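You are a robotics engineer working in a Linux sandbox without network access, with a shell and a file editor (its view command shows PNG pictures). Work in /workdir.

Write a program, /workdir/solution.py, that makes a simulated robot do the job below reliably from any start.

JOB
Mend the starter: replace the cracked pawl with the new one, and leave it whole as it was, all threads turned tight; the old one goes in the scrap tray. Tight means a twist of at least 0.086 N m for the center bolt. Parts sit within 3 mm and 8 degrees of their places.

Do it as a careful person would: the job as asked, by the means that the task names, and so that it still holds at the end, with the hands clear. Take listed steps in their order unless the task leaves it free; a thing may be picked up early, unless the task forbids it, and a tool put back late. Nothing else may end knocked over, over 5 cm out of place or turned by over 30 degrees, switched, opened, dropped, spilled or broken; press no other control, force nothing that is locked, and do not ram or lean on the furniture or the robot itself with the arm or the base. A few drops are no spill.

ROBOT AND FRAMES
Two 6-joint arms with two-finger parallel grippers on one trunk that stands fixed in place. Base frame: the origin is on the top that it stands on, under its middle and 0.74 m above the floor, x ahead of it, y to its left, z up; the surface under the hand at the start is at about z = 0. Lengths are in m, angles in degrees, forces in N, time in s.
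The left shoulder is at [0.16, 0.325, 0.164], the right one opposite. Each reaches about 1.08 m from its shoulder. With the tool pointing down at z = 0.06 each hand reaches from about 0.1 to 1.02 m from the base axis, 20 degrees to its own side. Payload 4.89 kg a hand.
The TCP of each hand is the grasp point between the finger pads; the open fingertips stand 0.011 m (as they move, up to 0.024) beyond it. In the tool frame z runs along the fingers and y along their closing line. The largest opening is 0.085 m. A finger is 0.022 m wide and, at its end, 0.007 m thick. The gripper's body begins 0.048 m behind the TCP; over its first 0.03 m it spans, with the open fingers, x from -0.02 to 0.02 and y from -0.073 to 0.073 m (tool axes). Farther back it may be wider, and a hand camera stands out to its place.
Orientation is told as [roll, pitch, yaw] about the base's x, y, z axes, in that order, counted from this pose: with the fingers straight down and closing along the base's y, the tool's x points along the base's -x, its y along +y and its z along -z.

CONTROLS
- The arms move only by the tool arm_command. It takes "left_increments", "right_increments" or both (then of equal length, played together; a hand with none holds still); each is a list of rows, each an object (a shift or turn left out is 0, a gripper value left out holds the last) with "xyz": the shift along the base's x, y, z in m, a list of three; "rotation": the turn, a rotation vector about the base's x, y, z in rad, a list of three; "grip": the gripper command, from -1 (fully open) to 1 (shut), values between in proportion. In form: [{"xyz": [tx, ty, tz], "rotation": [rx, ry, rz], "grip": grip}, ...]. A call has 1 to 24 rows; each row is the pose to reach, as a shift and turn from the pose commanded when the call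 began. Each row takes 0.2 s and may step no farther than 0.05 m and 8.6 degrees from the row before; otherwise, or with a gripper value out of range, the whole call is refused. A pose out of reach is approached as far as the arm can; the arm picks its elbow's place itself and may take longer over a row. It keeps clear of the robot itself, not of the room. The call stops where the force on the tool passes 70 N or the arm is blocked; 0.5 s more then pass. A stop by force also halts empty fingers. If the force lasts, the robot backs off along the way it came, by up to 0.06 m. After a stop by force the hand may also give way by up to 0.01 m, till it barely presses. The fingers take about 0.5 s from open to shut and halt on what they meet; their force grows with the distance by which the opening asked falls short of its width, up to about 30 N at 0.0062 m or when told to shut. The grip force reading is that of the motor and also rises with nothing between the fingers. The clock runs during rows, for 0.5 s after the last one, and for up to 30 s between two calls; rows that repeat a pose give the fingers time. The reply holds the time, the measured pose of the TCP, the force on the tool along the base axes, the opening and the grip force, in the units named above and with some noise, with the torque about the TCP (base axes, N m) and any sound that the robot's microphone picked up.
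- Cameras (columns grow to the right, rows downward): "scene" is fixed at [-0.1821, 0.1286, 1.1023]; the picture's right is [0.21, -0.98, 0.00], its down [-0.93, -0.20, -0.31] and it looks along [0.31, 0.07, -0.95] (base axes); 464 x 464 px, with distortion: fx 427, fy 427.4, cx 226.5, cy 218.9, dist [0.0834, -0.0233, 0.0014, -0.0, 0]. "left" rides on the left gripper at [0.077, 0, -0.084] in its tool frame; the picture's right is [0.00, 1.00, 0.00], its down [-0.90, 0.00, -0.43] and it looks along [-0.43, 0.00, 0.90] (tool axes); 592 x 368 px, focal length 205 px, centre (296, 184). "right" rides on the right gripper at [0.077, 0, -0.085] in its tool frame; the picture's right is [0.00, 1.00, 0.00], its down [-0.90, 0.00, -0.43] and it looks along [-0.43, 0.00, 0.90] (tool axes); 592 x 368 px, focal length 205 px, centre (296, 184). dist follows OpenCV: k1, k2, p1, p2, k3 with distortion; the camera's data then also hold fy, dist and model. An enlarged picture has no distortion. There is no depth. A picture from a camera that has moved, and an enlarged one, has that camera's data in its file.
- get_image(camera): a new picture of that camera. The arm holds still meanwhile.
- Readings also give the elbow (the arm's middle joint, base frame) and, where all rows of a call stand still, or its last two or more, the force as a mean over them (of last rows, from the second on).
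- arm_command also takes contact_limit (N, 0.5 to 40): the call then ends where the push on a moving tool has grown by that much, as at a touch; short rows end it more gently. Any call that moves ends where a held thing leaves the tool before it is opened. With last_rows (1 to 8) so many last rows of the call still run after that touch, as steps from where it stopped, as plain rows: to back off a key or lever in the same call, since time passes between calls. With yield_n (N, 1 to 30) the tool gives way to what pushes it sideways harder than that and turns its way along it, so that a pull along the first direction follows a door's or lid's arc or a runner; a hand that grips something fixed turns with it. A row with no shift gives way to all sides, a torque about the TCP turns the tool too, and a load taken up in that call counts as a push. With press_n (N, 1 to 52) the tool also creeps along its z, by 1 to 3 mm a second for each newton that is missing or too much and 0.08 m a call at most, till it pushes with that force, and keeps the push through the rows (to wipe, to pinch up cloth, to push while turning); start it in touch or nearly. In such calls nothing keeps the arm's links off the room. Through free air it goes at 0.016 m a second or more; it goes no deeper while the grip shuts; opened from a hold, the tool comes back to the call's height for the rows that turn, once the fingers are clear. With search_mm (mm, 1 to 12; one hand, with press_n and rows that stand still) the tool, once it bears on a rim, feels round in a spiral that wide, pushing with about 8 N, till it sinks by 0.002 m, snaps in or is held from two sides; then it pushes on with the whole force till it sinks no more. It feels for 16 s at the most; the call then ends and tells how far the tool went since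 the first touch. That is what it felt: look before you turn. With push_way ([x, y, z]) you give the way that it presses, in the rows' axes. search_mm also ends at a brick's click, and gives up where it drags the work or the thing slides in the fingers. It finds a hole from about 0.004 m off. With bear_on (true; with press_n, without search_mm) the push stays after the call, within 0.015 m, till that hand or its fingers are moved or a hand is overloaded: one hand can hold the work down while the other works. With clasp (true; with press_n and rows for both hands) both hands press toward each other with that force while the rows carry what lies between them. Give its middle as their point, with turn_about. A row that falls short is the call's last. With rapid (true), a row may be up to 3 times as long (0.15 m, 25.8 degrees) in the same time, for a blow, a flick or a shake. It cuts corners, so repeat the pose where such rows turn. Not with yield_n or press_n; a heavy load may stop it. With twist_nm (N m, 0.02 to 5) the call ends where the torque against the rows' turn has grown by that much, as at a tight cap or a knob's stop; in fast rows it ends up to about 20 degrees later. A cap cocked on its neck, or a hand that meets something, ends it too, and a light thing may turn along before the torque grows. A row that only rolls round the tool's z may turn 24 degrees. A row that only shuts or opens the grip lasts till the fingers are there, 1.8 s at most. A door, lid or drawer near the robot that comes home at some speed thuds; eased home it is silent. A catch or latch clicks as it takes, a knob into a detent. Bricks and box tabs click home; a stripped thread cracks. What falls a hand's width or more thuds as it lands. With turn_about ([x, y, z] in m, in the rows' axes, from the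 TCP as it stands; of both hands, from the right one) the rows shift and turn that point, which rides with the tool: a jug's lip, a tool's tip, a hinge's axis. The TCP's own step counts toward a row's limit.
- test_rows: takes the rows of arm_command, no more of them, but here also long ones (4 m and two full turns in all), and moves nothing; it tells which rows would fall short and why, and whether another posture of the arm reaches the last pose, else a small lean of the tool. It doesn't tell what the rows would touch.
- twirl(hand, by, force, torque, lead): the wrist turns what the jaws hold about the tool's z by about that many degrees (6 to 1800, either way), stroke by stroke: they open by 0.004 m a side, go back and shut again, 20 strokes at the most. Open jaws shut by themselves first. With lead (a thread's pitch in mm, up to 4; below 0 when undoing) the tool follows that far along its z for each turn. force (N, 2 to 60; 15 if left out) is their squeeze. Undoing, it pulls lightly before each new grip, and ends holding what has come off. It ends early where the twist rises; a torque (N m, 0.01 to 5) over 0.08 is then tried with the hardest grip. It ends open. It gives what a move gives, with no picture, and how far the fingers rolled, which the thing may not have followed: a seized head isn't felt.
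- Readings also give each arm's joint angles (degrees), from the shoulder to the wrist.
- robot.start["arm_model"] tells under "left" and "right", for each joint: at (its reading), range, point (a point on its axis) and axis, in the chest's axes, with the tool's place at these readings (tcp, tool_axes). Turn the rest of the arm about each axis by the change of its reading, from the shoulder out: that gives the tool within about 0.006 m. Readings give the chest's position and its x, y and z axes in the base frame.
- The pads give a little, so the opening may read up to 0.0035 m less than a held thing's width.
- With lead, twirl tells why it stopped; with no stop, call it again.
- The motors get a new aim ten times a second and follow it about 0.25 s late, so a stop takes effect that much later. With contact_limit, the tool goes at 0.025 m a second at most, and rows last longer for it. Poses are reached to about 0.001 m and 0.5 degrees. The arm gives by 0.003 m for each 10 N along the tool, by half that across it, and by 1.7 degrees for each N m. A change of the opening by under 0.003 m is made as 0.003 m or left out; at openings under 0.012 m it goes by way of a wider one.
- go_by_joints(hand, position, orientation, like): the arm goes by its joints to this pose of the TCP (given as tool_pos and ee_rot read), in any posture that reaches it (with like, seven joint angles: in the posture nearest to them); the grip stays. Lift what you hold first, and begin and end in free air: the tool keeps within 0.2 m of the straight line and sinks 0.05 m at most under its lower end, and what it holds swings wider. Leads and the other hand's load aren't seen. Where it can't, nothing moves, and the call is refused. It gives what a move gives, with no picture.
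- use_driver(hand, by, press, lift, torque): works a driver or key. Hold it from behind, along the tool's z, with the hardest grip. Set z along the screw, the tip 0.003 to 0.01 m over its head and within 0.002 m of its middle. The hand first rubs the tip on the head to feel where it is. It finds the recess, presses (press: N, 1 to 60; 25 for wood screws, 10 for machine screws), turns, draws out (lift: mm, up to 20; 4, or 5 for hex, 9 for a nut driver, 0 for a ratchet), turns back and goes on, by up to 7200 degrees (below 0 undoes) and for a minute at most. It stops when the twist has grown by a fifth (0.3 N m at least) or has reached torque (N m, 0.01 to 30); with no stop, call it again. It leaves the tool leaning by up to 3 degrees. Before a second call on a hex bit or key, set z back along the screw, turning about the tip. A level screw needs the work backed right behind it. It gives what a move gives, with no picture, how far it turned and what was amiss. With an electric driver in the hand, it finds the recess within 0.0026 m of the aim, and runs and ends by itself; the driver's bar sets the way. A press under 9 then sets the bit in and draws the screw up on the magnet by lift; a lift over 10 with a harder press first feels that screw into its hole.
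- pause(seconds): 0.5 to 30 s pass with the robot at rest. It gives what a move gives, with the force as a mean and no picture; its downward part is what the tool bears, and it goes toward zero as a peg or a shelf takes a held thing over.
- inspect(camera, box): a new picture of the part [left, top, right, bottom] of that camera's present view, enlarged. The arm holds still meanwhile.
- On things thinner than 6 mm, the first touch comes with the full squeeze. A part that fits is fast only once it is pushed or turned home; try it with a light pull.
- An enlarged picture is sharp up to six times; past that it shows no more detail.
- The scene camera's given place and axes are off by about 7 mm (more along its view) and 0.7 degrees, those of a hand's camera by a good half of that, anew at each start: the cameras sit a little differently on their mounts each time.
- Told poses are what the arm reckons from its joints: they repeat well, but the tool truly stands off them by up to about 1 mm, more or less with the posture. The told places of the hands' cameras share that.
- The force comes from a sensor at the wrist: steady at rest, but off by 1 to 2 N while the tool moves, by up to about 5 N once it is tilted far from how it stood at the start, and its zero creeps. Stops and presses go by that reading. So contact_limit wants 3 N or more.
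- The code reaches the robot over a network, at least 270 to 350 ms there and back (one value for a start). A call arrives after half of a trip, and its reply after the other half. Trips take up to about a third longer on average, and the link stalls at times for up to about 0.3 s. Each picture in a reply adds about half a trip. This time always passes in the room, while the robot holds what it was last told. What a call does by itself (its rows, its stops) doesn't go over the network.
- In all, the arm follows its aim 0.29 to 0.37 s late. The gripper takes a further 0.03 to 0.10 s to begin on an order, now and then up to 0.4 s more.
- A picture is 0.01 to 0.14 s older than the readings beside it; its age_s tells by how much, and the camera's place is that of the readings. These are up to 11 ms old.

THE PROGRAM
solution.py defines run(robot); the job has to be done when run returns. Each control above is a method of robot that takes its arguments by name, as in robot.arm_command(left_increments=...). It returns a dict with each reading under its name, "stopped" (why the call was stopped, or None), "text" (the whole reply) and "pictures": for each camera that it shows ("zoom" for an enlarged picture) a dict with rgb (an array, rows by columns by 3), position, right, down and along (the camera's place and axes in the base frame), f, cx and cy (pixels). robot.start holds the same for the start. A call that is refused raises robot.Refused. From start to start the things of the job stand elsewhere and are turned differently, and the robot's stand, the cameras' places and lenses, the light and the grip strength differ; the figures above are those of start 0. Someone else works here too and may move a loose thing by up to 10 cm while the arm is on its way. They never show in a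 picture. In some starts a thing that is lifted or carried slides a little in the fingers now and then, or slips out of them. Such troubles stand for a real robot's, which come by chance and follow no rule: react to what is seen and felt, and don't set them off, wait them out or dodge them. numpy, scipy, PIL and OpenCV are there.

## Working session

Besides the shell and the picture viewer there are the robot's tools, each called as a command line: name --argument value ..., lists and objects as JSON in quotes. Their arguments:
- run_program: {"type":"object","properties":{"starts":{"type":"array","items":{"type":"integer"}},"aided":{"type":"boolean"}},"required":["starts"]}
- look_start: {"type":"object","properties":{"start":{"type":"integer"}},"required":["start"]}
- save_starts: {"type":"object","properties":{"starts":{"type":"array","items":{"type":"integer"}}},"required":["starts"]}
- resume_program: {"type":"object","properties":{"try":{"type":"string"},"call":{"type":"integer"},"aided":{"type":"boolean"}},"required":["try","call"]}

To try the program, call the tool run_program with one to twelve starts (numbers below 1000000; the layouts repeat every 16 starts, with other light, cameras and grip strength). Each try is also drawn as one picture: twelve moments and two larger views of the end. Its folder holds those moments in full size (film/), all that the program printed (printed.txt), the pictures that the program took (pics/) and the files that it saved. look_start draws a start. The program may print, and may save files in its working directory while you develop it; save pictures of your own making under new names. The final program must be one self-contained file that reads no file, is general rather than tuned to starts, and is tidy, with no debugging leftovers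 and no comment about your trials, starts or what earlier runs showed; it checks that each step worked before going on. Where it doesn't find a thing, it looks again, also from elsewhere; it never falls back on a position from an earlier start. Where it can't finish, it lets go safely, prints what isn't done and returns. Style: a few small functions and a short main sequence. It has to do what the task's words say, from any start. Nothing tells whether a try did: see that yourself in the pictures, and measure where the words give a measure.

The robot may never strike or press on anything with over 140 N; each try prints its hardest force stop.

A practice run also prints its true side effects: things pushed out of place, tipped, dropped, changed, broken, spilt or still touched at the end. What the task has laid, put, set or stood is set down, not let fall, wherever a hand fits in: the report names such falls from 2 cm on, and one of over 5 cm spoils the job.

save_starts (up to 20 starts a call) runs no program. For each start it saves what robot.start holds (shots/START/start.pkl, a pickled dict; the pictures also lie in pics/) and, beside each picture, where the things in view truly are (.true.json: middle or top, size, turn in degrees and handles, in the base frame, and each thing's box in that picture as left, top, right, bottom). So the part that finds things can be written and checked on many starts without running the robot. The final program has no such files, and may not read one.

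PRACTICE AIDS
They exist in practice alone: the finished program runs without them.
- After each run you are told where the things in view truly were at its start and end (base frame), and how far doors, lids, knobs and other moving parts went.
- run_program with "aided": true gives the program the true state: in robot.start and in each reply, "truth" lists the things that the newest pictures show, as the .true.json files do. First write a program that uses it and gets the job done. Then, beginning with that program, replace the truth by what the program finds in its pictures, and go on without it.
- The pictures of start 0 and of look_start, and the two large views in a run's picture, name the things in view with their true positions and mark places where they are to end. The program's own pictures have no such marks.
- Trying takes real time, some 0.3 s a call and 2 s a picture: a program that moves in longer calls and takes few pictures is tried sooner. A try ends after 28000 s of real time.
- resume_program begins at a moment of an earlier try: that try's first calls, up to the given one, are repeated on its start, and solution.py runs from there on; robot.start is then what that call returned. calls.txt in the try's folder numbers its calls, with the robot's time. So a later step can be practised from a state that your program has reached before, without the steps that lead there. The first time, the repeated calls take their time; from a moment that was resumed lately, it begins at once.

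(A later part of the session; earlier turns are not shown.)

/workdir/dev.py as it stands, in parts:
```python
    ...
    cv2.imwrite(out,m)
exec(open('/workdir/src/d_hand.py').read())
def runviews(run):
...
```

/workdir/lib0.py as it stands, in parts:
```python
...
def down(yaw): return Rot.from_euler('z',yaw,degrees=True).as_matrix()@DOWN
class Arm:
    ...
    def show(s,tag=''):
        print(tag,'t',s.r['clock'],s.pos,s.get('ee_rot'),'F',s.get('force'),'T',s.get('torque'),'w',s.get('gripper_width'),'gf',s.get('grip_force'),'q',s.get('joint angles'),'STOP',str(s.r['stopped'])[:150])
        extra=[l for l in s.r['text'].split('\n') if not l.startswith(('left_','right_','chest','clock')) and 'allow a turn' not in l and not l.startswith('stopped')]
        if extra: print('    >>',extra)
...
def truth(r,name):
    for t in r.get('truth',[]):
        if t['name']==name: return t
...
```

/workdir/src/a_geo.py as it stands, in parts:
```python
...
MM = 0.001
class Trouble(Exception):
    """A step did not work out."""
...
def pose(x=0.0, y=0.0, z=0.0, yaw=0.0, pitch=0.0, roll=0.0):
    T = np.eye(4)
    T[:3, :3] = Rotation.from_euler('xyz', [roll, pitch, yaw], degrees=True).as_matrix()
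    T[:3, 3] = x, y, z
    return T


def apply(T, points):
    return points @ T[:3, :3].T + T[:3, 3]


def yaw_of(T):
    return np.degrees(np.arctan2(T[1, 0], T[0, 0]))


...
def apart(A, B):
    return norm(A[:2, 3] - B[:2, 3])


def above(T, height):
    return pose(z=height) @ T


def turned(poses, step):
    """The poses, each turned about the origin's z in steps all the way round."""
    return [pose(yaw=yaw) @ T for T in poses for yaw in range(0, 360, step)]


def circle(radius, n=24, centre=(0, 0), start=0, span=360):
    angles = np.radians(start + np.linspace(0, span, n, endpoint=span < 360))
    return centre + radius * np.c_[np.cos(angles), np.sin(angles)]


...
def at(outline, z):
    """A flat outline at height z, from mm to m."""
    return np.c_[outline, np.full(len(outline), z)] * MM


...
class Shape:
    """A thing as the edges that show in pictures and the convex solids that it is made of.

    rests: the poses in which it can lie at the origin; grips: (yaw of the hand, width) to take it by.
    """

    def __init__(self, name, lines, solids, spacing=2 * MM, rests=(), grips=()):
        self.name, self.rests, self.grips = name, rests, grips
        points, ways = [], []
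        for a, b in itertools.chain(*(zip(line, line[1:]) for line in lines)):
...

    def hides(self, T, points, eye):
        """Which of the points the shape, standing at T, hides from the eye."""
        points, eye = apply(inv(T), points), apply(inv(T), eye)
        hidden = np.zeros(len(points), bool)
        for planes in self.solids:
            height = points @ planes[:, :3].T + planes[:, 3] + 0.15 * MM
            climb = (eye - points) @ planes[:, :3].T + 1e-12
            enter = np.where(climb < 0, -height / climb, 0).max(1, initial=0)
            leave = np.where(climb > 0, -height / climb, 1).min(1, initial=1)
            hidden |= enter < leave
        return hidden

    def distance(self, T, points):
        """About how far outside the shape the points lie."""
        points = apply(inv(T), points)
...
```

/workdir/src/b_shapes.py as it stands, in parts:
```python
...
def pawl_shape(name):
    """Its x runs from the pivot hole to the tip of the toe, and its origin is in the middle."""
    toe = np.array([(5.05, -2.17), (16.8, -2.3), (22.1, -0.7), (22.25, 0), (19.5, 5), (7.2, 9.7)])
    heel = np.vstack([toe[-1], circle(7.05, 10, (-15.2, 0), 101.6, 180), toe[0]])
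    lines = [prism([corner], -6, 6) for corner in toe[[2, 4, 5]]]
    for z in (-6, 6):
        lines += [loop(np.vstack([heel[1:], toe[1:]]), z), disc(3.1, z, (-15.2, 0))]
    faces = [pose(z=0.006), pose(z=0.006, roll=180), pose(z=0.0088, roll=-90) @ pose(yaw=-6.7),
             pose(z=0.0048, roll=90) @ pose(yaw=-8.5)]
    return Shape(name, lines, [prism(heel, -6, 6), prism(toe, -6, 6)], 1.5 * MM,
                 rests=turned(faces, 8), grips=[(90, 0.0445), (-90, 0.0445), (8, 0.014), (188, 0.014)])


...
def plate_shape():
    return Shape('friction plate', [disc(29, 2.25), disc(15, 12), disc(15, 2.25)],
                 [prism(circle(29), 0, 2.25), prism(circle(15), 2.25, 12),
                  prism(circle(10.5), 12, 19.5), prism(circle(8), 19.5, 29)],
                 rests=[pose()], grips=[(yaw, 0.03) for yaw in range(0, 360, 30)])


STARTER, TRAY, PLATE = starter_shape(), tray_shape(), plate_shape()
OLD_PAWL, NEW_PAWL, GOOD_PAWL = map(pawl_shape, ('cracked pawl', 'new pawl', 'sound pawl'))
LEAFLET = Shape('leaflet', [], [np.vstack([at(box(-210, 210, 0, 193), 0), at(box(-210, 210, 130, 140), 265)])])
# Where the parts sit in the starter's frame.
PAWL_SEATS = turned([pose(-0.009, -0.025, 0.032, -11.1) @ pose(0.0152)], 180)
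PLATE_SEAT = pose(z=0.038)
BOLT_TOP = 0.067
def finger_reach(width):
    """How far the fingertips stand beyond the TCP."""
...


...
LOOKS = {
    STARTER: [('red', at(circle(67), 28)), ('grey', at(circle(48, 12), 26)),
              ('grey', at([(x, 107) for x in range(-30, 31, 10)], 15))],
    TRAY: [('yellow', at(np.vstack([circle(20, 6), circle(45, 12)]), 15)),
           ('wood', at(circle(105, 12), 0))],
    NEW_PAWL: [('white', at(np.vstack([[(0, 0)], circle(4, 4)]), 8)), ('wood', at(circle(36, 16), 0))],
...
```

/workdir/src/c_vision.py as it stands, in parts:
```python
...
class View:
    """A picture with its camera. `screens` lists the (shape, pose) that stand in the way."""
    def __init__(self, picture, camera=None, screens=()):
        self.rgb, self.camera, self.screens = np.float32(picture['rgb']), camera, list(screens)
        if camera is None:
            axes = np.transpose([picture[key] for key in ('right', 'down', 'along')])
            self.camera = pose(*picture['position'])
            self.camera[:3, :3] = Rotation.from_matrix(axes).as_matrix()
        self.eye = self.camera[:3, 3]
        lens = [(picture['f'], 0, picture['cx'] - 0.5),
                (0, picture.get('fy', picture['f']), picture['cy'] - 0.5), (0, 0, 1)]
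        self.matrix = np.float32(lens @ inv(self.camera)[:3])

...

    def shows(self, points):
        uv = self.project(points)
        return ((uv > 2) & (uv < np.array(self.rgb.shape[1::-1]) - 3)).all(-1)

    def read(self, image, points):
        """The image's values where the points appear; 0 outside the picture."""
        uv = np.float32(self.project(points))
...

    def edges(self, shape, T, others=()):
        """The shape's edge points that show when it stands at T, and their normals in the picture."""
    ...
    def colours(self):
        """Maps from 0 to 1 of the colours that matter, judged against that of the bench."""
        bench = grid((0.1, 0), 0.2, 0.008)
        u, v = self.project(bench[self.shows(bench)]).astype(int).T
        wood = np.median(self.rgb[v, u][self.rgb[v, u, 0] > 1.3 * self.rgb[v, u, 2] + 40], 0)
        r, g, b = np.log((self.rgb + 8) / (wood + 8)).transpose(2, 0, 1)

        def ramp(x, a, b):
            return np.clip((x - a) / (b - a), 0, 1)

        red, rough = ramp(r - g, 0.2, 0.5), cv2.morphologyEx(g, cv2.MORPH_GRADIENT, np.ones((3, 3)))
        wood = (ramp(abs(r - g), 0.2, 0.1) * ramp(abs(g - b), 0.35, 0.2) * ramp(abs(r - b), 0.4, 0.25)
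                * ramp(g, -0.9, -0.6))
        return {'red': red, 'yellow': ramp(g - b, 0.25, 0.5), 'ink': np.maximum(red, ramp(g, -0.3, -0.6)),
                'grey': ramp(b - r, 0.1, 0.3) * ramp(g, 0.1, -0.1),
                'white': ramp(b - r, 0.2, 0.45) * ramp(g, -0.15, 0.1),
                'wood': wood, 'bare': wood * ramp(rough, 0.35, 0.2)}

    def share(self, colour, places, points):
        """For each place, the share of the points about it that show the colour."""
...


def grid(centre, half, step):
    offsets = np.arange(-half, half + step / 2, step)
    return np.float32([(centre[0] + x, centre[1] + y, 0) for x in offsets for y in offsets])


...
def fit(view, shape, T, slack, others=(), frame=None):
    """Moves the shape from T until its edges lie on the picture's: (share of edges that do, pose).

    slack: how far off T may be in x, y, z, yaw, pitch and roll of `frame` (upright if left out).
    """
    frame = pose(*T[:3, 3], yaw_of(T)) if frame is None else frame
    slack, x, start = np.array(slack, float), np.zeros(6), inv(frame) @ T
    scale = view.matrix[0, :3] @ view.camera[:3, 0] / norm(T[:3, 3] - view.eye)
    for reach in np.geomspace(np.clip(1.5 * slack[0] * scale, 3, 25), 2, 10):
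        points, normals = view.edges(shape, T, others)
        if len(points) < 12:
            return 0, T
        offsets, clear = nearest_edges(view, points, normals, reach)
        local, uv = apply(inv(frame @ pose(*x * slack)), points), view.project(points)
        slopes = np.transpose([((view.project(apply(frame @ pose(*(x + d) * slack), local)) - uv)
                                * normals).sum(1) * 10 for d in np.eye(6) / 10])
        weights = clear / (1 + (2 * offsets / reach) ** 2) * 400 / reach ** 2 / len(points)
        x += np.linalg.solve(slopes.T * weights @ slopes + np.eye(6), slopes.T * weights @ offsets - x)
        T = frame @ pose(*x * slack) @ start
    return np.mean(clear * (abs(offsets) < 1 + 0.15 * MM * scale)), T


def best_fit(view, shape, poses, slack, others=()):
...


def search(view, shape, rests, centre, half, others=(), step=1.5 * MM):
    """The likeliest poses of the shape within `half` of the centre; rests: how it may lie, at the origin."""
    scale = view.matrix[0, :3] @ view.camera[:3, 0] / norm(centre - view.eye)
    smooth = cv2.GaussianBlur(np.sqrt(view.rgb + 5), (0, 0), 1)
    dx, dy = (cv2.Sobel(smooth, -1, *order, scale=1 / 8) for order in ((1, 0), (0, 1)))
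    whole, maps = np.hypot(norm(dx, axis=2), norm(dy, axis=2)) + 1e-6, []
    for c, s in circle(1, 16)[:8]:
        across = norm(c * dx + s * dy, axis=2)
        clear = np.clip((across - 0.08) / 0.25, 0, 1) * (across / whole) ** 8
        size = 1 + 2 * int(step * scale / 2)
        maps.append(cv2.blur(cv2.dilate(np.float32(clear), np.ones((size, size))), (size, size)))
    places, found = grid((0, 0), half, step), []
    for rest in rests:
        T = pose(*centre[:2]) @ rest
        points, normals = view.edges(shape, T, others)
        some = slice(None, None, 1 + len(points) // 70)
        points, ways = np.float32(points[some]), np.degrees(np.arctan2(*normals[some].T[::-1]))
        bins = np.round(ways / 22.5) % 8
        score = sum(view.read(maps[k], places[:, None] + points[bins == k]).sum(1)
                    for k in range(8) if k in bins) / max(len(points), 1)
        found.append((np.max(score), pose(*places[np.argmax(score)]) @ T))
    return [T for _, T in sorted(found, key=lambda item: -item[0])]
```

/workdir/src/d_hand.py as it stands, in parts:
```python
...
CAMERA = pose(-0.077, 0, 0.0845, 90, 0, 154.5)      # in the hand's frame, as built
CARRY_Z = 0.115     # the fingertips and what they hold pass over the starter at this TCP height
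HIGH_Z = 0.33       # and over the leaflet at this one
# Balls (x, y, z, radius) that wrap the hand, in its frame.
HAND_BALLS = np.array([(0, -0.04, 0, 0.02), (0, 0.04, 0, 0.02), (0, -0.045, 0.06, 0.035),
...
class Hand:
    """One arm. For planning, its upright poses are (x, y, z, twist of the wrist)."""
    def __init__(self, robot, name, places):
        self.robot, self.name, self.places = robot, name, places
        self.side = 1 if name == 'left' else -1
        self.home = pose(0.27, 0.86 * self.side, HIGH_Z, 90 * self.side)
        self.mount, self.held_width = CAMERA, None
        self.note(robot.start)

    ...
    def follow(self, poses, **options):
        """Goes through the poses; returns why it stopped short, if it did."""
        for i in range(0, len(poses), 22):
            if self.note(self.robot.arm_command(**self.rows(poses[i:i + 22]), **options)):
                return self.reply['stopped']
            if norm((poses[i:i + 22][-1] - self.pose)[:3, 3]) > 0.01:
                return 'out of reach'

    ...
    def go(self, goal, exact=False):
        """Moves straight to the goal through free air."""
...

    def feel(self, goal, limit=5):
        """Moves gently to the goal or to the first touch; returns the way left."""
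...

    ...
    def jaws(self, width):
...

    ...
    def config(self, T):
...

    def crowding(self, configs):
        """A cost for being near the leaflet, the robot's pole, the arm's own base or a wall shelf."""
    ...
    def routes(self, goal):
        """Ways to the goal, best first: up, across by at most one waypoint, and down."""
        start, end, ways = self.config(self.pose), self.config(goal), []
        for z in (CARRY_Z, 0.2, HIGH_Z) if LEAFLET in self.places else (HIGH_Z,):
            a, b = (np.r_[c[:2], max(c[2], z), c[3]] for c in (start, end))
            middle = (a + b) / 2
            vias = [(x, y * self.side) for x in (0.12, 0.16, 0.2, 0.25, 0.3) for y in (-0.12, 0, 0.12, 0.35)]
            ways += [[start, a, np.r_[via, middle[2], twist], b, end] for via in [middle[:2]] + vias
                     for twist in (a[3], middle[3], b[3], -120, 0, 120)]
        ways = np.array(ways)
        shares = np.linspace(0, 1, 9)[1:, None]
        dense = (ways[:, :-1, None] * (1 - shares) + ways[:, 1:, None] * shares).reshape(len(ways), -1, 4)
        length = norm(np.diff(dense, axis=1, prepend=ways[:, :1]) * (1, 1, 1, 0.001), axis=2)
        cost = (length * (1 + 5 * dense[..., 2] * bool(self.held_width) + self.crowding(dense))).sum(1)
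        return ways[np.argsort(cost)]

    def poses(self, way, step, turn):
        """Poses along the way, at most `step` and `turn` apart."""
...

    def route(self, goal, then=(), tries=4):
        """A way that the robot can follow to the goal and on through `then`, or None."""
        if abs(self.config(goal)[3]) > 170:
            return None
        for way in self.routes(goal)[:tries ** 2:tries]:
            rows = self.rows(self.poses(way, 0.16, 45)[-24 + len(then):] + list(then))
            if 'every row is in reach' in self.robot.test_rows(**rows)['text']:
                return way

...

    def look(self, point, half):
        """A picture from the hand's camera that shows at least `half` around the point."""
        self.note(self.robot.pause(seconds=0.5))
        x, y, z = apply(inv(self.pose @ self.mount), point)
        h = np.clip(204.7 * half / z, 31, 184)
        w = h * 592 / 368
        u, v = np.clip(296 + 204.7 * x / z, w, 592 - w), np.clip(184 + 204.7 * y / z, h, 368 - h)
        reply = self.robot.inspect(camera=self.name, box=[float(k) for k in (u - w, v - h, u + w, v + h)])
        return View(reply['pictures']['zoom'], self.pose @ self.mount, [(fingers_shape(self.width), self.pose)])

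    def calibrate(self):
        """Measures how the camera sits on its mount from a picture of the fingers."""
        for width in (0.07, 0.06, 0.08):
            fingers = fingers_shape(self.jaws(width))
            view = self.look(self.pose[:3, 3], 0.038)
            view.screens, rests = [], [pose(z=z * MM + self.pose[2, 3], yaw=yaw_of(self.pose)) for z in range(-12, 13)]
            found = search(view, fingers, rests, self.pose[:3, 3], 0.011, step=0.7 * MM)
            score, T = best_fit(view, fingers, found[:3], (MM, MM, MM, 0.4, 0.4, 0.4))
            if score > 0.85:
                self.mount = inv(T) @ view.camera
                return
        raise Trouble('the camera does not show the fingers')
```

run_program --starts '[0,1,2,3,4,5,6,7]' --aided true

```text
start 0: the program ran to its end; ended at 52 s after 29 calls; force stops 0; side effects: none; picture: runs/019_start0/film.png
truly, at the start (base frame, m): recoil starter middle [0.184, 0.173, 0.027], turned -90.0 degrees; new pawl middle [0.146, 0.001, 0.006], turned 19.0 degrees; starter pawl middle [0.193, 0.179, 0.032], turned 90.0 degrees; friction plate middle [0.168, 0.173, 0.044], turned -90.0 degrees; center bolt middle [0.168, 0.173, 0.053], turned -90.0 degrees; cracked pawl middle [0.142, 0.167, 0.032], turned -90.0 degrees; scrap top [0.051, -0.122, 0.004], turned 2.0 degrees; recoil starter leaflet middle [0.499, 0.115, 0.133], turned -81.0 degrees
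truly, at the end (base frame, m): recoil starter middle [0.184, 0.173, 0.027], turned -90.0 degrees; new pawl middle [0.146, 0.001, 0.006], turned 19.0 degrees; starter pawl middle [0.193, 0.179, 0.032], turned 90.0 degrees; friction plate middle [0.168, 0.173, 0.044], turned -90.0 degrees; center bolt middle [0.168, 0.173, 0.053], turned -90.0 degrees; cracked pawl middle [0.142, 0.167, 0.032], turned -90.0 degrees; scrap top [0.051, -0.122, 0.004], turned 2.0 degrees; scrap tray middle [0.051, -0.122, 0.015], turned 2.0 degrees; recoil starter leaflet middle [0.499, 0.115, 0.133], turned -81.0 degrees
mount [-3.7, -2.1, 1.9, -0.2, 0.1, 0.2]
center bolt [-2. -5.] 0 | scrap [ 9. -6.]  | new pawl [ 2. -1.]  | recoil starter leaflet [-4. 10.] 1 | calls 29 51.5

start 1: the program ran to its end; ended at 47 s after 28 calls; force stops 0; side effects: none; picture: runs/019_start1/film.png
truly, at the start (base frame, m): recoil starter middle [0.16, 0.223, 0.027], turned -66.0 degrees; new pawl middle [-0.001, -0.098, 0.006], turned 67.0 degrees; starter pawl middle [0.166, 0.232, 0.032], turned 114.0 degrees; friction plate middle [0.145, 0.216, 0.044], turned -66.0 degrees; center bolt middle [0.145, 0.216, 0.053], turned -66.0 degrees; cracked pawl middle [0.124, 0.201, 0.032], turned -66.0 degrees; scrap top [0.135, -0.22, 0.004], turned -90.0 degrees; recoil starter leaflet middle [0.451, 0.035, 0.133], turned -83.0 degrees; oil filter middle [0.529, -0.24, 0.601], turned -92.0 degrees
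truly, at the end (base frame, m): recoil starter middle [0.16, 0.223, 0.027], turned -66.0 degrees; new pawl middle [-0.001, -0.098, 0.006], turned 67.0 degrees; starter pawl middle [0.166, 0.232, 0.032], turned 114.0 degrees; friction plate middle [0.145, 0.216, 0.044], turned -66.0 degrees; spacer washer middle [0.145, 0.216, 0.054], turned -66.0 degrees; center bolt middle [0.145, 0.216, 0.053], turned -66.0 degrees; cracked pawl middle [0.124, 0.201, 0.032], turned -66.0 degrees; scrap top [0.135, -0.22, 0.004], turned -90.0 degrees; recoil starter leaflet middle [0.451, 0.035, 0.133], turned -83.0 degrees; scrap tray middle [0.135, -0.22, 0.015], turned -90.0 degrees
mount [-1.1, -0.1, 1.0, 0.3, -0.2, -0.1]
center bolt [3. 0.] 6 | scrap [-3. 20.]  | new pawl [1. 6.]  | recoil starter leaflet [-3. 11.] -1 | calls 28 46.7

start 2: the program ran to its end; ended at 48 s after 28 calls; force stops 0; side effects: none; picture: runs/019_start2/film.png
truly, at the start (base frame, m): recoil starter middle [0.036, -0.176, 0.027], turned 99.0 degrees; new pawl middle [0.134, 0.11, 0.006], turned -21.0 degrees; starter pawl middle [0.028, -0.183, 0.032], turned -81.0 degrees; friction plate middle [0.052, -0.173, 0.044], turned 99.0 degrees; spacer washer middle [0.052, -0.173, 0.054], turned 99.0 degrees; center bolt middle [0.052, -0.173, 0.053], turned 99.0 degrees; cracked pawl middle [0.077, -0.164, 0.032], turned 99.0 degrees; scrap top [0.015, 0.22, 0.004], turned 90.0 degrees
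truly, at the end (base frame, m): recoil starter middle [0.036, -0.176, 0.027], turned 99.0 degrees; new pawl middle [0.134, 0.11, 0.006], turned -21.0 degrees; starter pawl middle [0.028, -0.183, 0.032], turned -81.0 degrees; friction plate middle [0.052, -0.173, 0.044], turned 99.0 degrees; spacer washer middle [0.052, -0.173, 0.054], turned 99.0 degrees; center bolt middle [0.052, -0.173, 0.053], turned 99.0 degrees; cracked pawl middle [0.077, -0.164, 0.032], turned 99.0 degrees; scrap tray middle [0.015, 0.22, 0.015], turned 90.0 degrees
mount [3.5, 0.6, -1.0, -0.1, 0.1, -0.3]
center bolt [ 0. -1.] -9 | scrap [-7.  4.]  | new pawl [-10.   2.]  | recoil starter leaflet [-0.27 -0.15]  | calls 28 47.5

start 3: the program ran to its end; ended at 48 s after 28 calls; force stops 0; side effects: none; picture: runs/019_start3/film.png
truly, at the start (base frame, m): recoil starter middle [0.058, -0.179, 0.027], turned 91.0 degrees; new pawl middle [0.116, -0.036, 0.006], turned 61.0 degrees; starter pawl middle [0.049, -0.185, 0.032], turned -89.0 degrees; friction plate middle [0.074, -0.179, 0.044], turned 91.0 degrees; spacer washer middle [0.074, -0.179, 0.054], turned 91.0 degrees; center bolt middle [0.074, -0.179, 0.053], turned 91.0 degrees; cracked pawl middle [0.1, -0.173, 0.032], turned 91.0 degrees; scrap top [0.015, 0.17, 0.004], turned 90.0 degrees
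truly, at the end (base frame, m): recoil starter middle [0.058, -0.179, 0.027], turned 91.0 degrees; new pawl middle [0.116, -0.036, 0.006], turned 61.0 degrees; starter pawl middle [0.049, -0.185, 0.032], turned -89.0 degrees; friction plate middle [0.074, -0.179, 0.044], turned 91.0 degrees; spacer washer middle [0.074, -0.179, 0.054], turned 91.0 degrees; center bolt middle [0.074, -0.179, 0.053], turned 91.0 degrees; cracked pawl middle [0.1, -0.173, 0.032], turned 91.0 degrees; scrap top [0.015, 0.17, 0.004], turned 90.0 degrees; scrap tray middle [0.015, 0.17, 0.015], turned 90.0 degrees
mount [-1.2, -1.8, 5.6, -0.1, 0.2, -0.1]
center bolt [ 2. -1.] -1 | scrap [-11.  -2.]  | new pawl [-4. -8.]  | recoil starter leaflet [-0.19 -0.25]  | calls 28 47.5

start 4: the program ran to its end; ended at 51 s after 29 calls; force stops 0; side effects: none; picture: runs/019_start4/film.png
truly, at the start (base frame, m): recoil starter middle [0.174, 0.141, 0.027], turned -108.0 degrees; new pawl middle [0.106, -0.059, 0.006], turned -10.0 degrees; friction plate middle [0.159, 0.146, 0.044], turned -108.0 degrees; scrap top [0.135, -0.22, 0.004], turned -90.0 degrees; recoil starter leaflet middle [0.445, 0.171, 0.133], turned -89.0 degrees; electrical tape roll middle [0.529, -0.03, 0.57], turned -87.0 degrees; scrap tray middle [0.135, -0.22, 0.015], turned -90.0 degrees; oil filter middle [0.529, -0.24, 0.601], turned -92.0 degrees; rust loosener spray can middle [0.529, 0.33, 0.661], turned -97.0 degrees
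truly, at the end (base frame, m): recoil starter middle [0.174, 0.141, 0.027], turned -108.0 degrees; new pawl middle [0.106, -0.059, 0.006], turned -10.0 degrees; starter pawl middle [0.185, 0.143, 0.032], turned 72.0 degrees; friction plate middle [0.159, 0.146, 0.044], turned -108.0 degrees; spacer washer middle [0.159, 0.146, 0.054], turned -108.0 degrees; center bolt middle [0.159, 0.146, 0.053], turned -108.0 degrees; cracked pawl middle [0.132, 0.148, 0.032], turned -108.0 degrees; scrap top [0.135, -0.22, 0.004], turned -90.0 degrees; recoil starter leaflet middle [0.445, 0.171, 0.133], turned -89.0 degrees; electrical tape roll middle [0.529, -0.03, 0.57], turned -87.0 degrees; scrap tray middle [0.135, -0.22, 0.015], turned -90.0 degrees
mount [2.8, -1.8, 1.1, 0.4, -0.0, 0.2]
center bolt [ 1. -2.] 3 | scrap [ 1. 12.]  | new pawl [ 6. -1.]  | recoil starter leaflet [3. 0.] 1 | calls 29 49.9

start 5: the program ran to its end; ended at 48 s after 28 calls; force stops 0; side effects: none; picture: runs/019_start5/film.png
truly, at the start (base frame, m): recoil starter middle [0.068, 0.161, 0.027], turned -104.0 degrees; new pawl middle [0.02, -0.143, 0.006], turned 173.0 degrees; starter pawl middle [0.078, 0.164, 0.032], turned 76.0 degrees; friction plate middle [0.052, 0.165, 0.044], turned -104.0 degrees; spacer washer middle [0.052, 0.165, 0.054], turned -104.0 degrees; center bolt middle [0.052, 0.165, 0.053], turned -104.0 degrees; cracked pawl middle [0.025, 0.165, 0.032], turned -104.0 degrees; scrap top [0.135, -0.22, 0.004], turned -90.0 degrees; recoil starter leaflet middle [0.395, 0.01, 0.133], turned -107.0 degrees
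truly, at the end (base frame, m): recoil starter middle [0.068, 0.161, 0.027], turned -104.0 degrees; new pawl middle [0.02, -0.143, 0.006], turned 173.0 degrees; starter pawl middle [0.078, 0.164, 0.032], turned 76.0 degrees; friction plate middle [0.052, 0.165, 0.044], turned -104.0 degrees; spacer washer middle [0.052, 0.165, 0.054], turned -104.0 degrees; center bolt middle [0.052, 0.165, 0.053], turned -104.0 degrees; cracked pawl middle [0.025, 0.165, 0.032], turned -104.0 degrees; scrap top [0.135, -0.22, 0.004], turned -90.0 degrees; recoil starter leaflet middle [0.395, 0.01, 0.133], turned -107.0 degrees; scrap tray middle [0.135, -0.22, 0.015], turned -90.0 degrees
mount [4.1, -1.2, 2.8, 0.0, 0.5, -0.1]
center bolt [ 0. -3.] -1 | scrap [-3. 12.]  | new pawl [-12.  -1.]  | recoil starter leaflet [1. 8.] -1 | calls 28 47.9

start 6: the program ran to its end; ended at 50 s after 29 calls; force stops 0; side effects: none; picture: runs/019_start6/film.png
truly, at the start (base frame, m): recoil starter middle [0.13, -0.175, 0.027], turned 102.0 degrees; new pawl middle [0.09, -0.043, 0.006], turned -98.0 degrees; starter pawl middle [0.122, -0.183, 0.032], turned -78.0 degrees; friction plate middle [0.146, -0.172, 0.044], turned 102.0 degrees; spacer washer middle [0.146, -0.172, 0.054], turned 102.0 degrees; center bolt middle [0.146, -0.172, 0.053], turned 102.0 degrees; cracked pawl middle [0.17, -0.161, 0.032], turned 102.0 degrees; scrap top [0.015, 0.17, 0.004], turned 90.0 degrees
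truly, at the end (base frame, m): recoil starter middle [0.13, -0.175, 0.027], turned 102.0 degrees; new pawl middle [0.09, -0.043, 0.006], turned -98.0 degrees; starter pawl middle [0.122, -0.183, 0.032], turned -78.0 degrees; friction plate middle [0.146, -0.172, 0.044], turned 102.0 degrees; spacer washer middle [0.146, -0.172, 0.054], turned 102.0 degrees; center bolt middle [0.146, -0.172, 0.053], turned 102.0 degrees; cracked pawl middle [0.17, -0.161, 0.032], turned 102.0 degrees; scrap top [0.015, 0.17, 0.004], turned 90.0 degrees; scrap tray middle [0.015, 0.17, 0.015], turned 90.0 degrees
mount [0.0, -0.4, 1.4, 0.2, 0.4, 0.2]
center bolt [-4.  4.] 3 | scrap [-11.   6.]  | new pawl [-2. -9.]  | recoil starter leaflet [-0.16 -0.14]  | calls 29 49.5

start 7: the program ran to its end; ended at 50 s after 29 calls; force stops 0; side effects: none; picture: runs/019_start7/film.png
truly, at the start (base frame, m): recoil starter middle [0.043, -0.195, 0.027], turned 137.0 degrees; new pawl middle [0.242, -0.12, 0.006], turned -92.0 degrees; friction plate middle [0.054, -0.183, 0.044], turned 137.0 degrees; spacer washer middle [0.054, -0.183, 0.054], turned 137.0 degrees; center bolt middle [0.054, -0.183, 0.053], turned 137.0 degrees; cracked pawl middle [0.068, -0.16, 0.032], turned 137.0 degrees
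truly, at the end (base frame, m): recoil starter middle [0.043, -0.195, 0.027], turned 137.0 degrees; new pawl middle [0.242, -0.12, 0.006], turned -92.0 degrees; friction plate middle [0.054, -0.183, 0.044], turned 137.0 degrees; spacer washer middle [0.054, -0.183, 0.054], turned 137.0 degrees; center bolt middle [0.054, -0.183, 0.053], turned 137.0 degrees; cracked pawl middle [0.068, -0.16, 0.032], turned 137.0 degrees; scrap top [0.015, 0.17, 0.004], turned 90.0 degrees; scrap tray middle [0.015, 0.17, 0.015], turned 90.0 degrees
mount [6.0, -1.3, 5.7, -0.3, -0.1, 0.3]
center bolt [ 4. -3.] -2 | scrap [-7. -2.]  | new pawl [-2.  0.]  | recoil starter leaflet [-0.26 -0.21]  | calls 29 49.6
```

```bash
cd /workdir && python - <<'EOF'
s=open('/workdir/src/c_vision.py').read()
a=s.index('def search(view')
s=s[:a]+'''def search(view, shape, rests, places, step, others=()):
    """The likeliest poses of the shape: each of the rests at the best of the places, `step` apart."""
    centre = np.median(places, 0)
    smooth = cv2.GaussianBlur(np.sqrt(view.rgb + 5), (0, 0), 1)
    dx, dy = (cv2.Sobel(smooth, -1, *order, scale=1 / 8) for order in ((1, 0), (0, 1)))
    whole, maps = np.hypot(norm(dx, axis=2), norm(dy, axis=2)) + 1e-6, []
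    size = 1 + 2 * int(step * view.scale(centre) / 2)
    for c, s in circle(1, 16)[:8]:
        across = norm(c * dx + s * dy, axis=2)
        clear = np.clip((across - 0.08) / 0.25, 0, 1) * (across / whole) ** 8
        maps.append(cv2.blur(cv2.dilate(np.float32(clear), np.ones((size, size))), (size, size)))
    found = []
    for rest in rests:
        points, normals = view.edges(shape, pose(*centre) @ rest, others)
        some = slice(None, None, 1 + len(points) // 70)
        points, bins = np.float32(points[some] - centre), np.arctan2(*normals[some].T[::-1]) * 8 / np.pi
        score = sum((view.read(maps[k], places[:, None] + points[bins.round() % 8 == k]).sum(1)
                     for k in set(np.int32(bins.round() % 8))), np.zeros(len(places)))
        found.append((score.max() / max(len(points), 12), pose(*places[score.argmax()]) @ rest))
    return [T for _, T in sorted(found, key=lambda item: -item[0])]


'''
s=s.replace('''    def shows(self''','''    def scale(self, point):
        """Pixels to the metre at the point."""
        return self.focus / norm(point - self.eye)

    def shows(self''')
s=s.replace("self.eye = self.camera[:3, 3]","self.eye, self.focus = self.camera[:3, 3], picture['f']")
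s=s.replace("scale = view.matrix[0, :3] @ view.camera[:3, 0] / norm(T[:3, 3] - view.eye)","scale = view.scale(T[:3, 3])")
s=s.replace("    return np.float32([(centre[0] + x, centre[1] + y, 0) for x in offsets for y in offsets])","    return np.float32([(x, y, 0) for x in offsets for y in offsets] + np.array(centre))")
s=s.replace("grid((0.1, 0),","grid((0.1, 0, 0),")
open('/workdir/src/c_vision.py','w').write(s)

s=open('/workdir/src/d_hand.py').read()
s=s.replace('''            view.screens, rests = [], [pose(z=z * MM + self.pose[2, 3], yaw=yaw_of(self.pose)) for z in range(-12, 13)]
            found = search(view, fingers, rests, self.pose[:3, 3], 0.011, step=0.7 * MM)
''','''            view.screens, rests = [], [pose(z=z * MM, yaw=yaw_of(self.pose)) for z in range(-12, 13)]
            found = search(view, fingers, rests, grid(self.pose[:3, 3], 0.011, 0.7 * MM), 0.7 * MM)
''')
s=s.replace("[:3, 3]) > 0.01:","[:3, 3]) > 0.02:")
s=s.replace("for z in (CARRY_Z, 0.2, HIGH_Z) if LEAFLET in self.places else (HIGH_Z,):","low = CARRY_Z if self.held_width else CLEAR_Z\n        for z in (low, 0.2, HIGH_Z) if LEAFLET in self.places else (HIGH_Z,):")
s=s.replace('''CARRY_Z = 0.115     # the fingertips and what they hold pass over the starter at this TCP height
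HIGH_Z = 0.33       # and over the leaflet at this one
''','''CARRY_Z = 0.094     # at this height of the TCP a held part passes over the starter's bare post,
CLEAR_Z = 0.115     # at this one the fingers pass over its bolt
HIGH_Z = 0.33       # and at this one over the leaflet
''')
a=s.index("    def route(self"); b=s.index("    def look(self")
s=s[:a]+'''    def route(self, goal, sweep=0):
        """A way that the robot can follow to the goal, where it can then turn by `sweep`; or None."""
        then = [goal @ pose(yaw=sweep * share) for share in (0.25, 0.5, 0.75, 1) if sweep]
        for way in self.routes(goal)[:16:4]:
            rows = self.rows(self.poses(way, 0.16, 45)[-20:] + then)
            if 'every row is in reach' in self.robot.test_rows(**rows)['text']:
                return way

    def ranked(self, goals, start, sweep=0):
        """The goals within the wrist's range: first those with room around them and near the start."""
        configs = np.array([self.config(T) for T in goals])
        swept = configs[:, None] + np.linspace(0, sweep, 5)[:, None] * (0, 0, 0, 1)
        cost = self.crowding(swept).mean(1) + norm((configs - self.config(start)) * (20, 20, 0, 0.01), axis=1)
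        return [goals[i] for i in np.argsort(cost) if abs(swept[i, :, 3]).max() < 170]

    def travel(self, goal):
        way = self.route(goal)
        if way is None or self.follow(self.poses(way, 0.02 if self.held_width else 0.045, 7.5)):
            raise Trouble('there is no way for the arm')

    def park(self):
        """Draws back from the wall, rises and swings out to the side."""
        if apart(self.pose, self.home) > 0.01:
            if LEAFLET not in self.places:
                self.go(pose(min(self.pose[0, 3], 0.3), *self.pose[1:3, 3], yaw_of(self.pose)))
            self.travel(self.home)

'''+s[b:]
open('/workdir/src/d_hand.py','w').write(s)

s=open('/workdir/src/b_shapes.py').read()
s=s.replace("grips=[(90, 0.0445), (-90, 0.0445), (8, 0.014), (188, 0.014)])","grips=[(pose(z=0.0244, yaw=yaw), 0.0445) for yaw in (-90, 90)])")
s=s.replace("grips=[(yaw, 0.03) for yaw in range(0, 360, 30)])","grips=[(T, 0.03) for T in turned([pose(z=0.0285)], 30)])")
s=s.replace("PAWL_SEATS = turned([pose(-0.009, -0.025, 0.032, -11.1) @ pose(0.0152)], 180)","PAWL_SEATS = turned([pose(-0.009, -0.025, 0.026, -11.1) @ pose(0.0152)], 180)")
open('/workdir/src/b_shapes.py','w').write(s)
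s=open('/workdir/src/a_geo.py').read()
s=s.replace('''    def hides(self''','''    def foot(self, T):
        """The upright frame beneath the shape when it stands at T."""
        return pose(*T[:2, 3], apply(T, self.corners)[:, 2].min(), yaw_of(T))

    def hides(self''')
open('/workdir/src/a_geo.py','w').write(s)
EOF
cat > src/e_job.py <<'EOF'
# ---------------------------------------------------------------- finding and handling

HOVER = 0.022       # how far above a grip the hand stops to take a close look
PLAY = 0.012        # how much wider than a part the jaws open


class Bench:
    """Where the things are, and which hand works among them; the other one is parked."""

    def __init__(self, robot):
        self.robot, self.places, self.views = robot, {}, []
        self.hand, self.idle = (Hand(robot, name, self.places) for name in ('left', 'right'))

    def use(self, hand):
        if hand is self.idle:
            self.hand.park()
            self.hand, self.idle = self.idle, self.hand
        if hand.mount is CAMERA:
            hand.travel(hand.lookout)
            hand.calibrate()

    def either_hand(self):
        for hand in (self.hand, self.idle):
            self.use(hand)
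            yield hand

    def survey(self, things):
        """Looks over the whole bench and notes roughly where these things are."""
        for hand in sorted((self.hand, self.idle), key=lambda hand: -hand.side * hand.pose[1, 3]):
            hand.park()
        self.views = [View(self.robot.inspect(camera='scene', box=[0, 0, 464, 464])['pictures']['zoom'])]
        across = spot(self.views, STARTER)[1, 3] * self.hand.side < 0
        self.use(self.hand if across else self.idle)
        self.hand.jaws(0)
        for turn in (0, 90, 180):
            self.hand.travel(self.hand.lookout @ pose(yaw=turn * self.hand.side))
            self.views.append(self.hand.look(self.hand.pose[:3, 3] * (1, 1, 0), 1))
        for thing in things:
            self.note(thing, spot(self.views, thing))

    def on_starter(self, part):
        return part is not STARTER and apart(self.places[part], self.places[STARTER]) < 0.05

    def note(self, thing, T):
        """Notes where a thing is; what lies on the starter goes with it."""
        if thing is STARTER and thing in self.places:
            for part in list(filter(self.on_starter, self.places)):
                self.places[part] = T @ inv(self.places[STARTER]) @ self.places[part]
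        self.places[thing] = T

    def others(self, thing):
        return [item for item in self.places.items() if item[0] is not thing]

    def see(self, thing, view=None):
        """Measures where exactly a thing is that should be in view; tells whether it is there."""
        T, others = self.places[thing], self.others(thing)
        view = view or self.hand.look(T[:3, 3], norm(thing.corners, axis=1).max() + 0.015)
        rests = [pose(yaw=yaw) @ pose(*-T[:3, 3]) @ T for yaw in range(-6, 7, 2)]
        found = search(view, thing, rests, grid(T[:3, 3], 0.006, MM), MM, others)
        score, T = best_fit(view, thing, [T] + found[:2], (MM, MM, 0.3 * MM, 2, 0.3, 0.3), others)
        if score > 0.7:
            self.note(thing, T)
        return score > 0.7

    def seek(self, thing, half=0.05):
        """Looks for a thing in the neighbourhood of where it was; tells whether it is there."""
        T, others = self.places[thing], self.others(thing)
        view = self.hand.look(T[:3, 3], norm(thing.corners, axis=1).max() + half)
        places = grid(T[:3, 3] * (1, 1, 0), half, 1.5 * MM)
        rests = thing.rests or [pose(yaw=yaw_of(T) + turn) for turn in range(-60, 60, 2)]
        for other, place in others if thing.grips else ():
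            level = {STARTER: 0.026, TRAY: 0.004}.get(other)
            over = other.distance(place, places + (0, 0, 0.002)) < 0
            places[over, 2] = level or 1
        found = search(view, thing, rests, places[places[:, 2] < 1], 1.5 * MM)
        score, T = best_fit(view, thing, found[:12], (1.5 * MM, 1.5 * MM, 0.5 * MM, 4, 0.5, 0.5), others)
        if score > 0.7:
            self.note(thing, T)
        return score > 0.7

    def reachable(self, goals, start, width=0.085, part=None, sweep=0):
        """Those poses, the easiest first, that the working hand can get to without meeting a thing."""
        fingers = fingers_shape(width)
        points = np.vstack([fingers.points[::3], fingers.corners])
        free = (T for T in self.hand.ranked(goals, start, sweep)
                if all(other.distance(place, apply(T, points)).min() > MM for other, place in self.others(part)))
        return (T for T in itertools.islice(free, 8) if self.hand.route(T, sweep) is not None)

    def locate(self, thing):
        """Finds a thing: from one side, from others, then after a new survey."""
        if self.on_starter(thing):
            self.locate(STARTER)
        for again in range(3):
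            stations = [pose(*self.places[thing][:2, 3]) @ T for T in turned([pose(0.035, 0, 0.125)], 30)]
            for hand in self.either_hand():
                for _ in range(3):
                    station = stations and next(self.reachable(stations, hand.pose), None)
                    if station is None or not len(station):
                        break
                    hand.jaws(0.085)
                    hand.travel(station)
                    if self.on_starter(thing) and self.see(thing) or self.seek(thing):
                        return self.places[thing]
                    stations = [T for T in stations if apart(T, station) > 0.04]
            self.survey([thing] if thing in LOOKS else [])
        raise Trouble(f'the {thing.name} is not to be found')

    def free_spots(self, part):
        """Places near the part where there is bare bench to set it down."""
        spots = grid((0.1, 0, 0), 0.3, 0.015)
        patch = at(np.vstack([circle(radius) for radius in range(6, 46, 6)]), 0)
        free = np.max([view.share('bare', spots, patch) for view in self.views], 0) > 0.96
        for other, place in self.others(part):
            free &= other.distance(place, spots) > 0.06
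        spots = sorted(spots[free], key=lambda spot: norm(spot - self.places[part][:3, 3]))
        return [pose(*spot) @ T for spot in spots[:100] for T in turned([pose()], 30)]

    def plan(self, part, spots):
        """A grip that serves both where the part is and at one of the spots: (grip, width, spot)."""
        foot = part.foot(self.places[part])
        for hand in self.either_hand():
            width = part.grips[0][1]
            for start in self.reachable([foot @ T for T, _ in part.grips], hand.pose, width + PLAY, part):
                grip = inv(foot) @ start
                for end in self.reachable([T @ grip for T in spots], start, width + PLAY, part):
                    return grip, width, end @ inv(grip)

    def pick(self, part, grip, width):
        hand = self.hand
        hand.jaws(width + PLAY)
        hand.travel(above(part.foot(self.places[part]) @ grip, HOVER))
        if not self.see(part):
            raise Trouble(f'the {part.name} is not where it was')
        goal = part.foot(self.places[part]) @ grip
        hand.go(above(goal, HOVER - 0.006), exact=True)
        if hand.feel(goal) > 0.003 or abs(hand.jaws(0) - width) > 0.003:
            raise Trouble(f'the {part.name} is not in the jaws')
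        hand.held_width, self.held = hand.width, inv(hand.pose) @ self.places[part]
        hand.feel(above(hand.pose, HOVER), limit=12)

    def aim(self, part, seat):
        """Lines the held part up with its seat in the starter; returns the hand's pose for seating it."""
        hand = self.hand
        view = hand.look(self.places[STARTER][:3, 3] + (0, 0, 0.03), 0.08)
        self.places[part] = hand.pose @ self.held
        starter, self.places[part] = self.places[STARTER], hand.pose @ self.held
        T = self.places[part]
        if not self.see(STARTER, view):
            raise Trouble('the starter is not where it was')
        self.places[part] = T
        if self.see(part):
            self.held = inv(hand.pose) @ self.places[part]
        return self.places[STARTER] @ seat @ inv(part.foot(self.places[part])) @ hand.pose

    def put(self, part, grip, spot):
        hand = self.hand
        hand.travel(above(spot @ grip, HOVER))
        seat = inv(self.places[STARTER]) @ spot
        for offset in np.vstack([(0, 0), circle(0.7 * MM, 4), circle(1.4 * MM, 8)]):
            goal = self.aim(part, seat) @ pose(*offset) if norm(seat[:2, 3]) < 0.05 else spot @ grip
            hand.go(above(goal, HOVER - 0.002), exact=True)
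            if hand.feel(above(goal, -0.002)) < 0.004:
                break
            hand.feel(above(goal, HOVER), limit=12)
        else:
            raise Trouble(f'the {part.name} does not go down')
        self.places[part] = hand.pose @ self.held
        hand.jaws(hand.width + PLAY)
        hand.go(above(goal, HOVER))
        if not self.see(part):
            raise Trouble(f'the {part.name} is not where it was put')

    def move(self, part, spots):
        """Takes the part to one of the spots that the function names."""
        for _ in range(6):
            try:
                self.locate(part)
                plan = self.plan(part, spots())
                grip, width, spot = plan or self.plan(part, self.free_spots(part))
                self.pick(part, grip, width)
                self.put(part, grip, spot)
                if plan:
                    return
            except Trouble as trouble:
                print(trouble)
                raise
        raise Trouble(f'the {part.name} could not be put in its place')


# ---------------------------------------------------------------- the bolt

def touch_bolt(bench, sweep):
    """Sets the shut jaws on the bolt, free to turn by `sweep`; returns how far its head stands proud."""
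    if not (apart(bench.hand.pose, bench.places[STARTER]) < 0.01 and bench.see(STARTER)):
        bench.locate(STARTER)
    starts = [bench.places[STARTER] @ T for T in turned([pose(z=CLEAR_Z)], 15)]
    for hand in bench.either_hand():
        for start in bench.reachable(starts, hand.pose, sweep=sweep):
            hand.travel(start)
            bench.see(STARTER)
            hand.jaws(0)
            flush = pose(*bench.places[STARTER][:2, 3], BOLT_TOP + finger_reach(0), yaw_of(start))
            hand.go(above(flush, 0.018), exact=True)
            hand.feel(above(flush, -0.004), limit=4)
            return (hand.pose - flush)[2, 3]
    raise Trouble('the bolt is out of reach')


def press_turn(bench, degrees, force):
    """Turns the bolt by bearing on its head, which also pins the starter down; returns the twist."""
    touch_bolt(bench, degrees)
    hand = bench.hand
    start, zero = hand.pose, hand.reply[hand.name + '_torque'][2]
    hand.follow([hand.pose] * 14, press_n=force, bear_on=True)
    hand.follow([hand.pose @ pose(yaw=yaw) for yaw in np.linspace(0, degrees, 22)], press_n=force, bear_on=True)
    twist = hand.reply[hand.name + '_torque'][2] - zero
    hand.go(above(start @ pose(yaw=degrees), 0.025), exact=True)
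    hand.jaws(0.05)
    return twist


def spin(bench, way):
    """Twirls the bolt in (way 1) or out (-1) until the robot feels its end; returns what it felt."""
    for _ in range(8):
        touch_bolt(bench, -180 * way)
        hand = bench.hand
        top = hand.pose
        hand.go(above(top, 0.004))
        hand.jaws(0.024)
        hand.feel(above(top, -0.006))
        felt = hand.note(bench.robot.twirl(hand=hand.name, by=720 * way, lead=way, force=30))
        if felt and hand.width < 0.016:
            hand.feel(above(hand.pose, -0.006), limit=4)
        hand.jaws(0.05)
        hand.go(pose(*top[:2, 3], CLEAR_Z, yaw_of(hand.pose)))
        if felt:
            return felt
    raise Trouble('the bolt does not come to its end')


# ---------------------------------------------------------------- the job

def size_up(bench):
    bench.survey(list(LOOKS))
    starter = bench.locate(STARTER)
    bench.places[PLATE] = starter @ PLATE_SEAT
    view = bench.hand.look(starter[:3, 3], 0.06)
    toes = np.array([apply(starter @ seat, np.array([0.017, 0.001, 0.012])) for seat in PAWL_SEATS])
    order = np.argsort(view.read(cv2.blur(view.rgb[..., 2], (7, 7)), toes))
    for pawl, i in zip((OLD_PAWL, GOOD_PAWL), order):
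        bench.places[pawl] = starter @ PAWL_SEATS[i] @ pawl.rests[0]
    bench.seat = PAWL_SEATS[order[0]]


def undo_bolt(bench):
    press_turn(bench, 60, 30)
    spin(bench, -1)


def lift_plate(bench):
    bench.move(PLATE, lambda: bench.free_spots(PLATE))


def scrap_old_pawl(bench):
    bench.locate(TRAY)
    spots = [pose(x, y, 0.004) @ T for x in (-0.025, 0, 0.025) for y in (-0.018, 0, 0.018) for T in turned([pose()], 30)]
    bench.move(OLD_PAWL, lambda: [bench.places[TRAY] @ T for T in spots])


def fit_new_pawl(bench):
    bench.move(NEW_PAWL, lambda: [bench.places[STARTER] @ bench.seat])


def refit_plate(bench):
    bench.move(PLATE, lambda: [bench.places[STARTER] @ T for T in turned([PLATE_SEAT], 30)])


def tighten_bolt(bench):
    spin(bench, 1)
    press_turn(bench, -60, 30)


STEPS = [size_up, undo_bolt, lift_plate, scrap_old_pawl, fit_new_pawl, refit_plate, tighten_bolt]


def run(robot):
    bench = Bench(robot)
    for step in STEPS:
        step(bench)
    bench.hand.park()
EOF
sed -i 's/^        self.mount, self.held_width = CAMERA, None/        self.lookout = pose(0.22, 0, HIGH_Z, 90 * self.side)\n        self.mount, self.held_width = CAMERA, None/' src/d_hand.py
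cat > src/dbg.py <<'EOF'


# ================= development only
import json as _json, time as _time, pickle as _pickle, traceback as _tb, sys as _sys
def six(T):
    e=Rotation.from_matrix(T[:3,:3]).as_euler('xyz',degrees=True); return np.round(np.r_[T[:3,3]*1000,e[::-1]],1).tolist()
_LOG=open('log.txt','w')
def log(*a):
    print('[%d %.0f]'%(SPY.n,SPY.last['clock']),*a,file=_LOG,flush=True)
class Spy:
    def __init__(s,robot):
        s.robot=robot; s.start=robot.start; s.Refused=robot.Refused; s.n=0; s.log={}; s.last=dict(robot.start); s.truth={}; s.take(robot.start)
    def take(s,r):
        for t in r.get('truth',[]) or []: s.truth[t['name']]=t
    def __getattr__(s,name):
        f=getattr(s.robot,name)
        def g(**k):
            r=f(**k); s.take(r)
            if name!='test_rows': s.n+=1; s.last.update({a:b for a,b in r.items() if a.startswith(('left_','right_','clock'))})
            if name!='test_rows' and r.get('stopped'): log('   stop:',str(r['stopped'])[:130])
            for l in r.get('text','').split('\n'):
                if 'sound' in l[:12] or 'heard' in l: log('   SOUND',l[:100]); print('SOUND',s.last['clock'],l[:80])
            return r
        return g
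_NAMES={STARTER:'recoil starter',TRAY:'scrap tray',PLATE:'friction plate',OLD_PAWL:'cracked pawl',NEW_PAWL:'new pawl',GOOD_PAWL:'starter pawl'}
def tru(*names):
    return ' '.join('%s %s y%g t%g;'%(n.split()[-1],np.round(np.array(t['centre'])*1000).astype(int).tolist(),t['yaw'],t['tilt']) for n in names for t in [SPY.truth.get(n)] if t and 'centre' in t)
def _wrap(owner,name,show):
    f=owner[name] if isinstance(owner,dict) else getattr(owner,name)
    def g(*a,**k):
        t=_time.process_time(); r=f(*a,**k); m=show(r,*a,**k)
        if m is not None: log(name,m,'(%.0fs)'%(_time.process_time()-t) if _time.process_time()-t>3 else '')
        return r
    g.__name__=name
    if isinstance(owner,dict): owner[name]=g
    else: setattr(owner,name,g)
_NV=[0]
def _fitlog(r,view,shape,poses,slack,others=()):
    _NV[0]+=1
    _pickle.dump(dict(rgb=cv2.imencode('.png',view.rgb.astype('uint8'))[1],camera=view.camera,matrix=view.matrix,focus=view.focus,shape=shape.name,T=r[1],T0=poses[0],score=r[0],
        screens=[(abs(s.corners[8,1]) if 0 else getattr(s,'w',None),T) for s,T in view.screens],others=[(s.name,T) for s,T in others],truth=dict(SPY.truth)),open('v%03d.pkl'%_NV[0],'wb'))
    return 'v%d %s %.2f %s | %s'%(_NV[0],shape.name,r[0],six(r[1]),tru(_NAMES.get(shape,'')))
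_fs=fingers_shape
def fingers_shape(w):
    s=_fs(w); s.w=w; return s
_wrap(globals(),'best_fit',_fitlog)
_wrap(Hand,'feel',lambda r,h,*a,**k:'left %.1f at %s F %s'%(r*1000,six(h.pose),h.reply[h.name+'_force']))
_wrap(Hand,'jaws',lambda r,h,w:'%.1f gf %s'%(r*1000,h.reply[h.name+'_grip_force']) if w==0 and r>0.002 else None)
_wrap(Hand,'travel',lambda r,h,T:'%s %s tw %.0f crowd %.1f'%(h.name,six(h.pose)[:4],h.config(h.pose)[3],h.crowding(h.config(h.pose))))
_wrap(Hand,'route',lambda r,h,T,*a:'NONE %s %s'%(h.name,six(T)[:4]) if r is None else None)
_wrap(globals(),'touch_bolt',lambda r,*a:'%.1f | %s'%(r*1000,tru('center bolt','spacer washer','friction plate','recoil starter')))
_wrap(globals(),'press_turn',lambda r,*a:'%s'%(r,))
_Ti=Trouble.__init__
def _ti(s,*a):
    _Ti(s,*a); log('TROUBLE',*a); print('TROUBLE %.0f'%SPY.last['clock'],*a)
Trouble.__init__=_ti
def _step(f):
    def g(bench):
        log('=====',f.__name__)
        _pickle.dump(dict(places={s.name:T for s,T in bench.places.items()},hand=bench.hand.name,mounts={h.name:(None if h.mount is CAMERA else h.mount) for h in(bench.hand,bench.idle)},
            seat=getattr(bench,'seat',None),n=SPY.n,views=[(v.rgb.astype('uint8'),v.camera,v.matrix,v.focus) for v in bench.views]),open('state_%s.pkl'%f.__name__,'wb'))
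        return f(bench)
    g.__name__=f.__name__; g.__doc__=f.__doc__
    return g
STEPS[:]=map(_step,STEPS)
_run=run
def run(robot):
    global SPY
    SPY=Spy(robot)
    try: _run(SPY)
    except Exception: print(_tb.format_exc()[-700:])
    print('end',SPY.last['clock'],'cpu %.0f'%_time.process_time())
EOF
sh mk.sh src/e_job.py src/dbg.py
```

```text
(no output)
```

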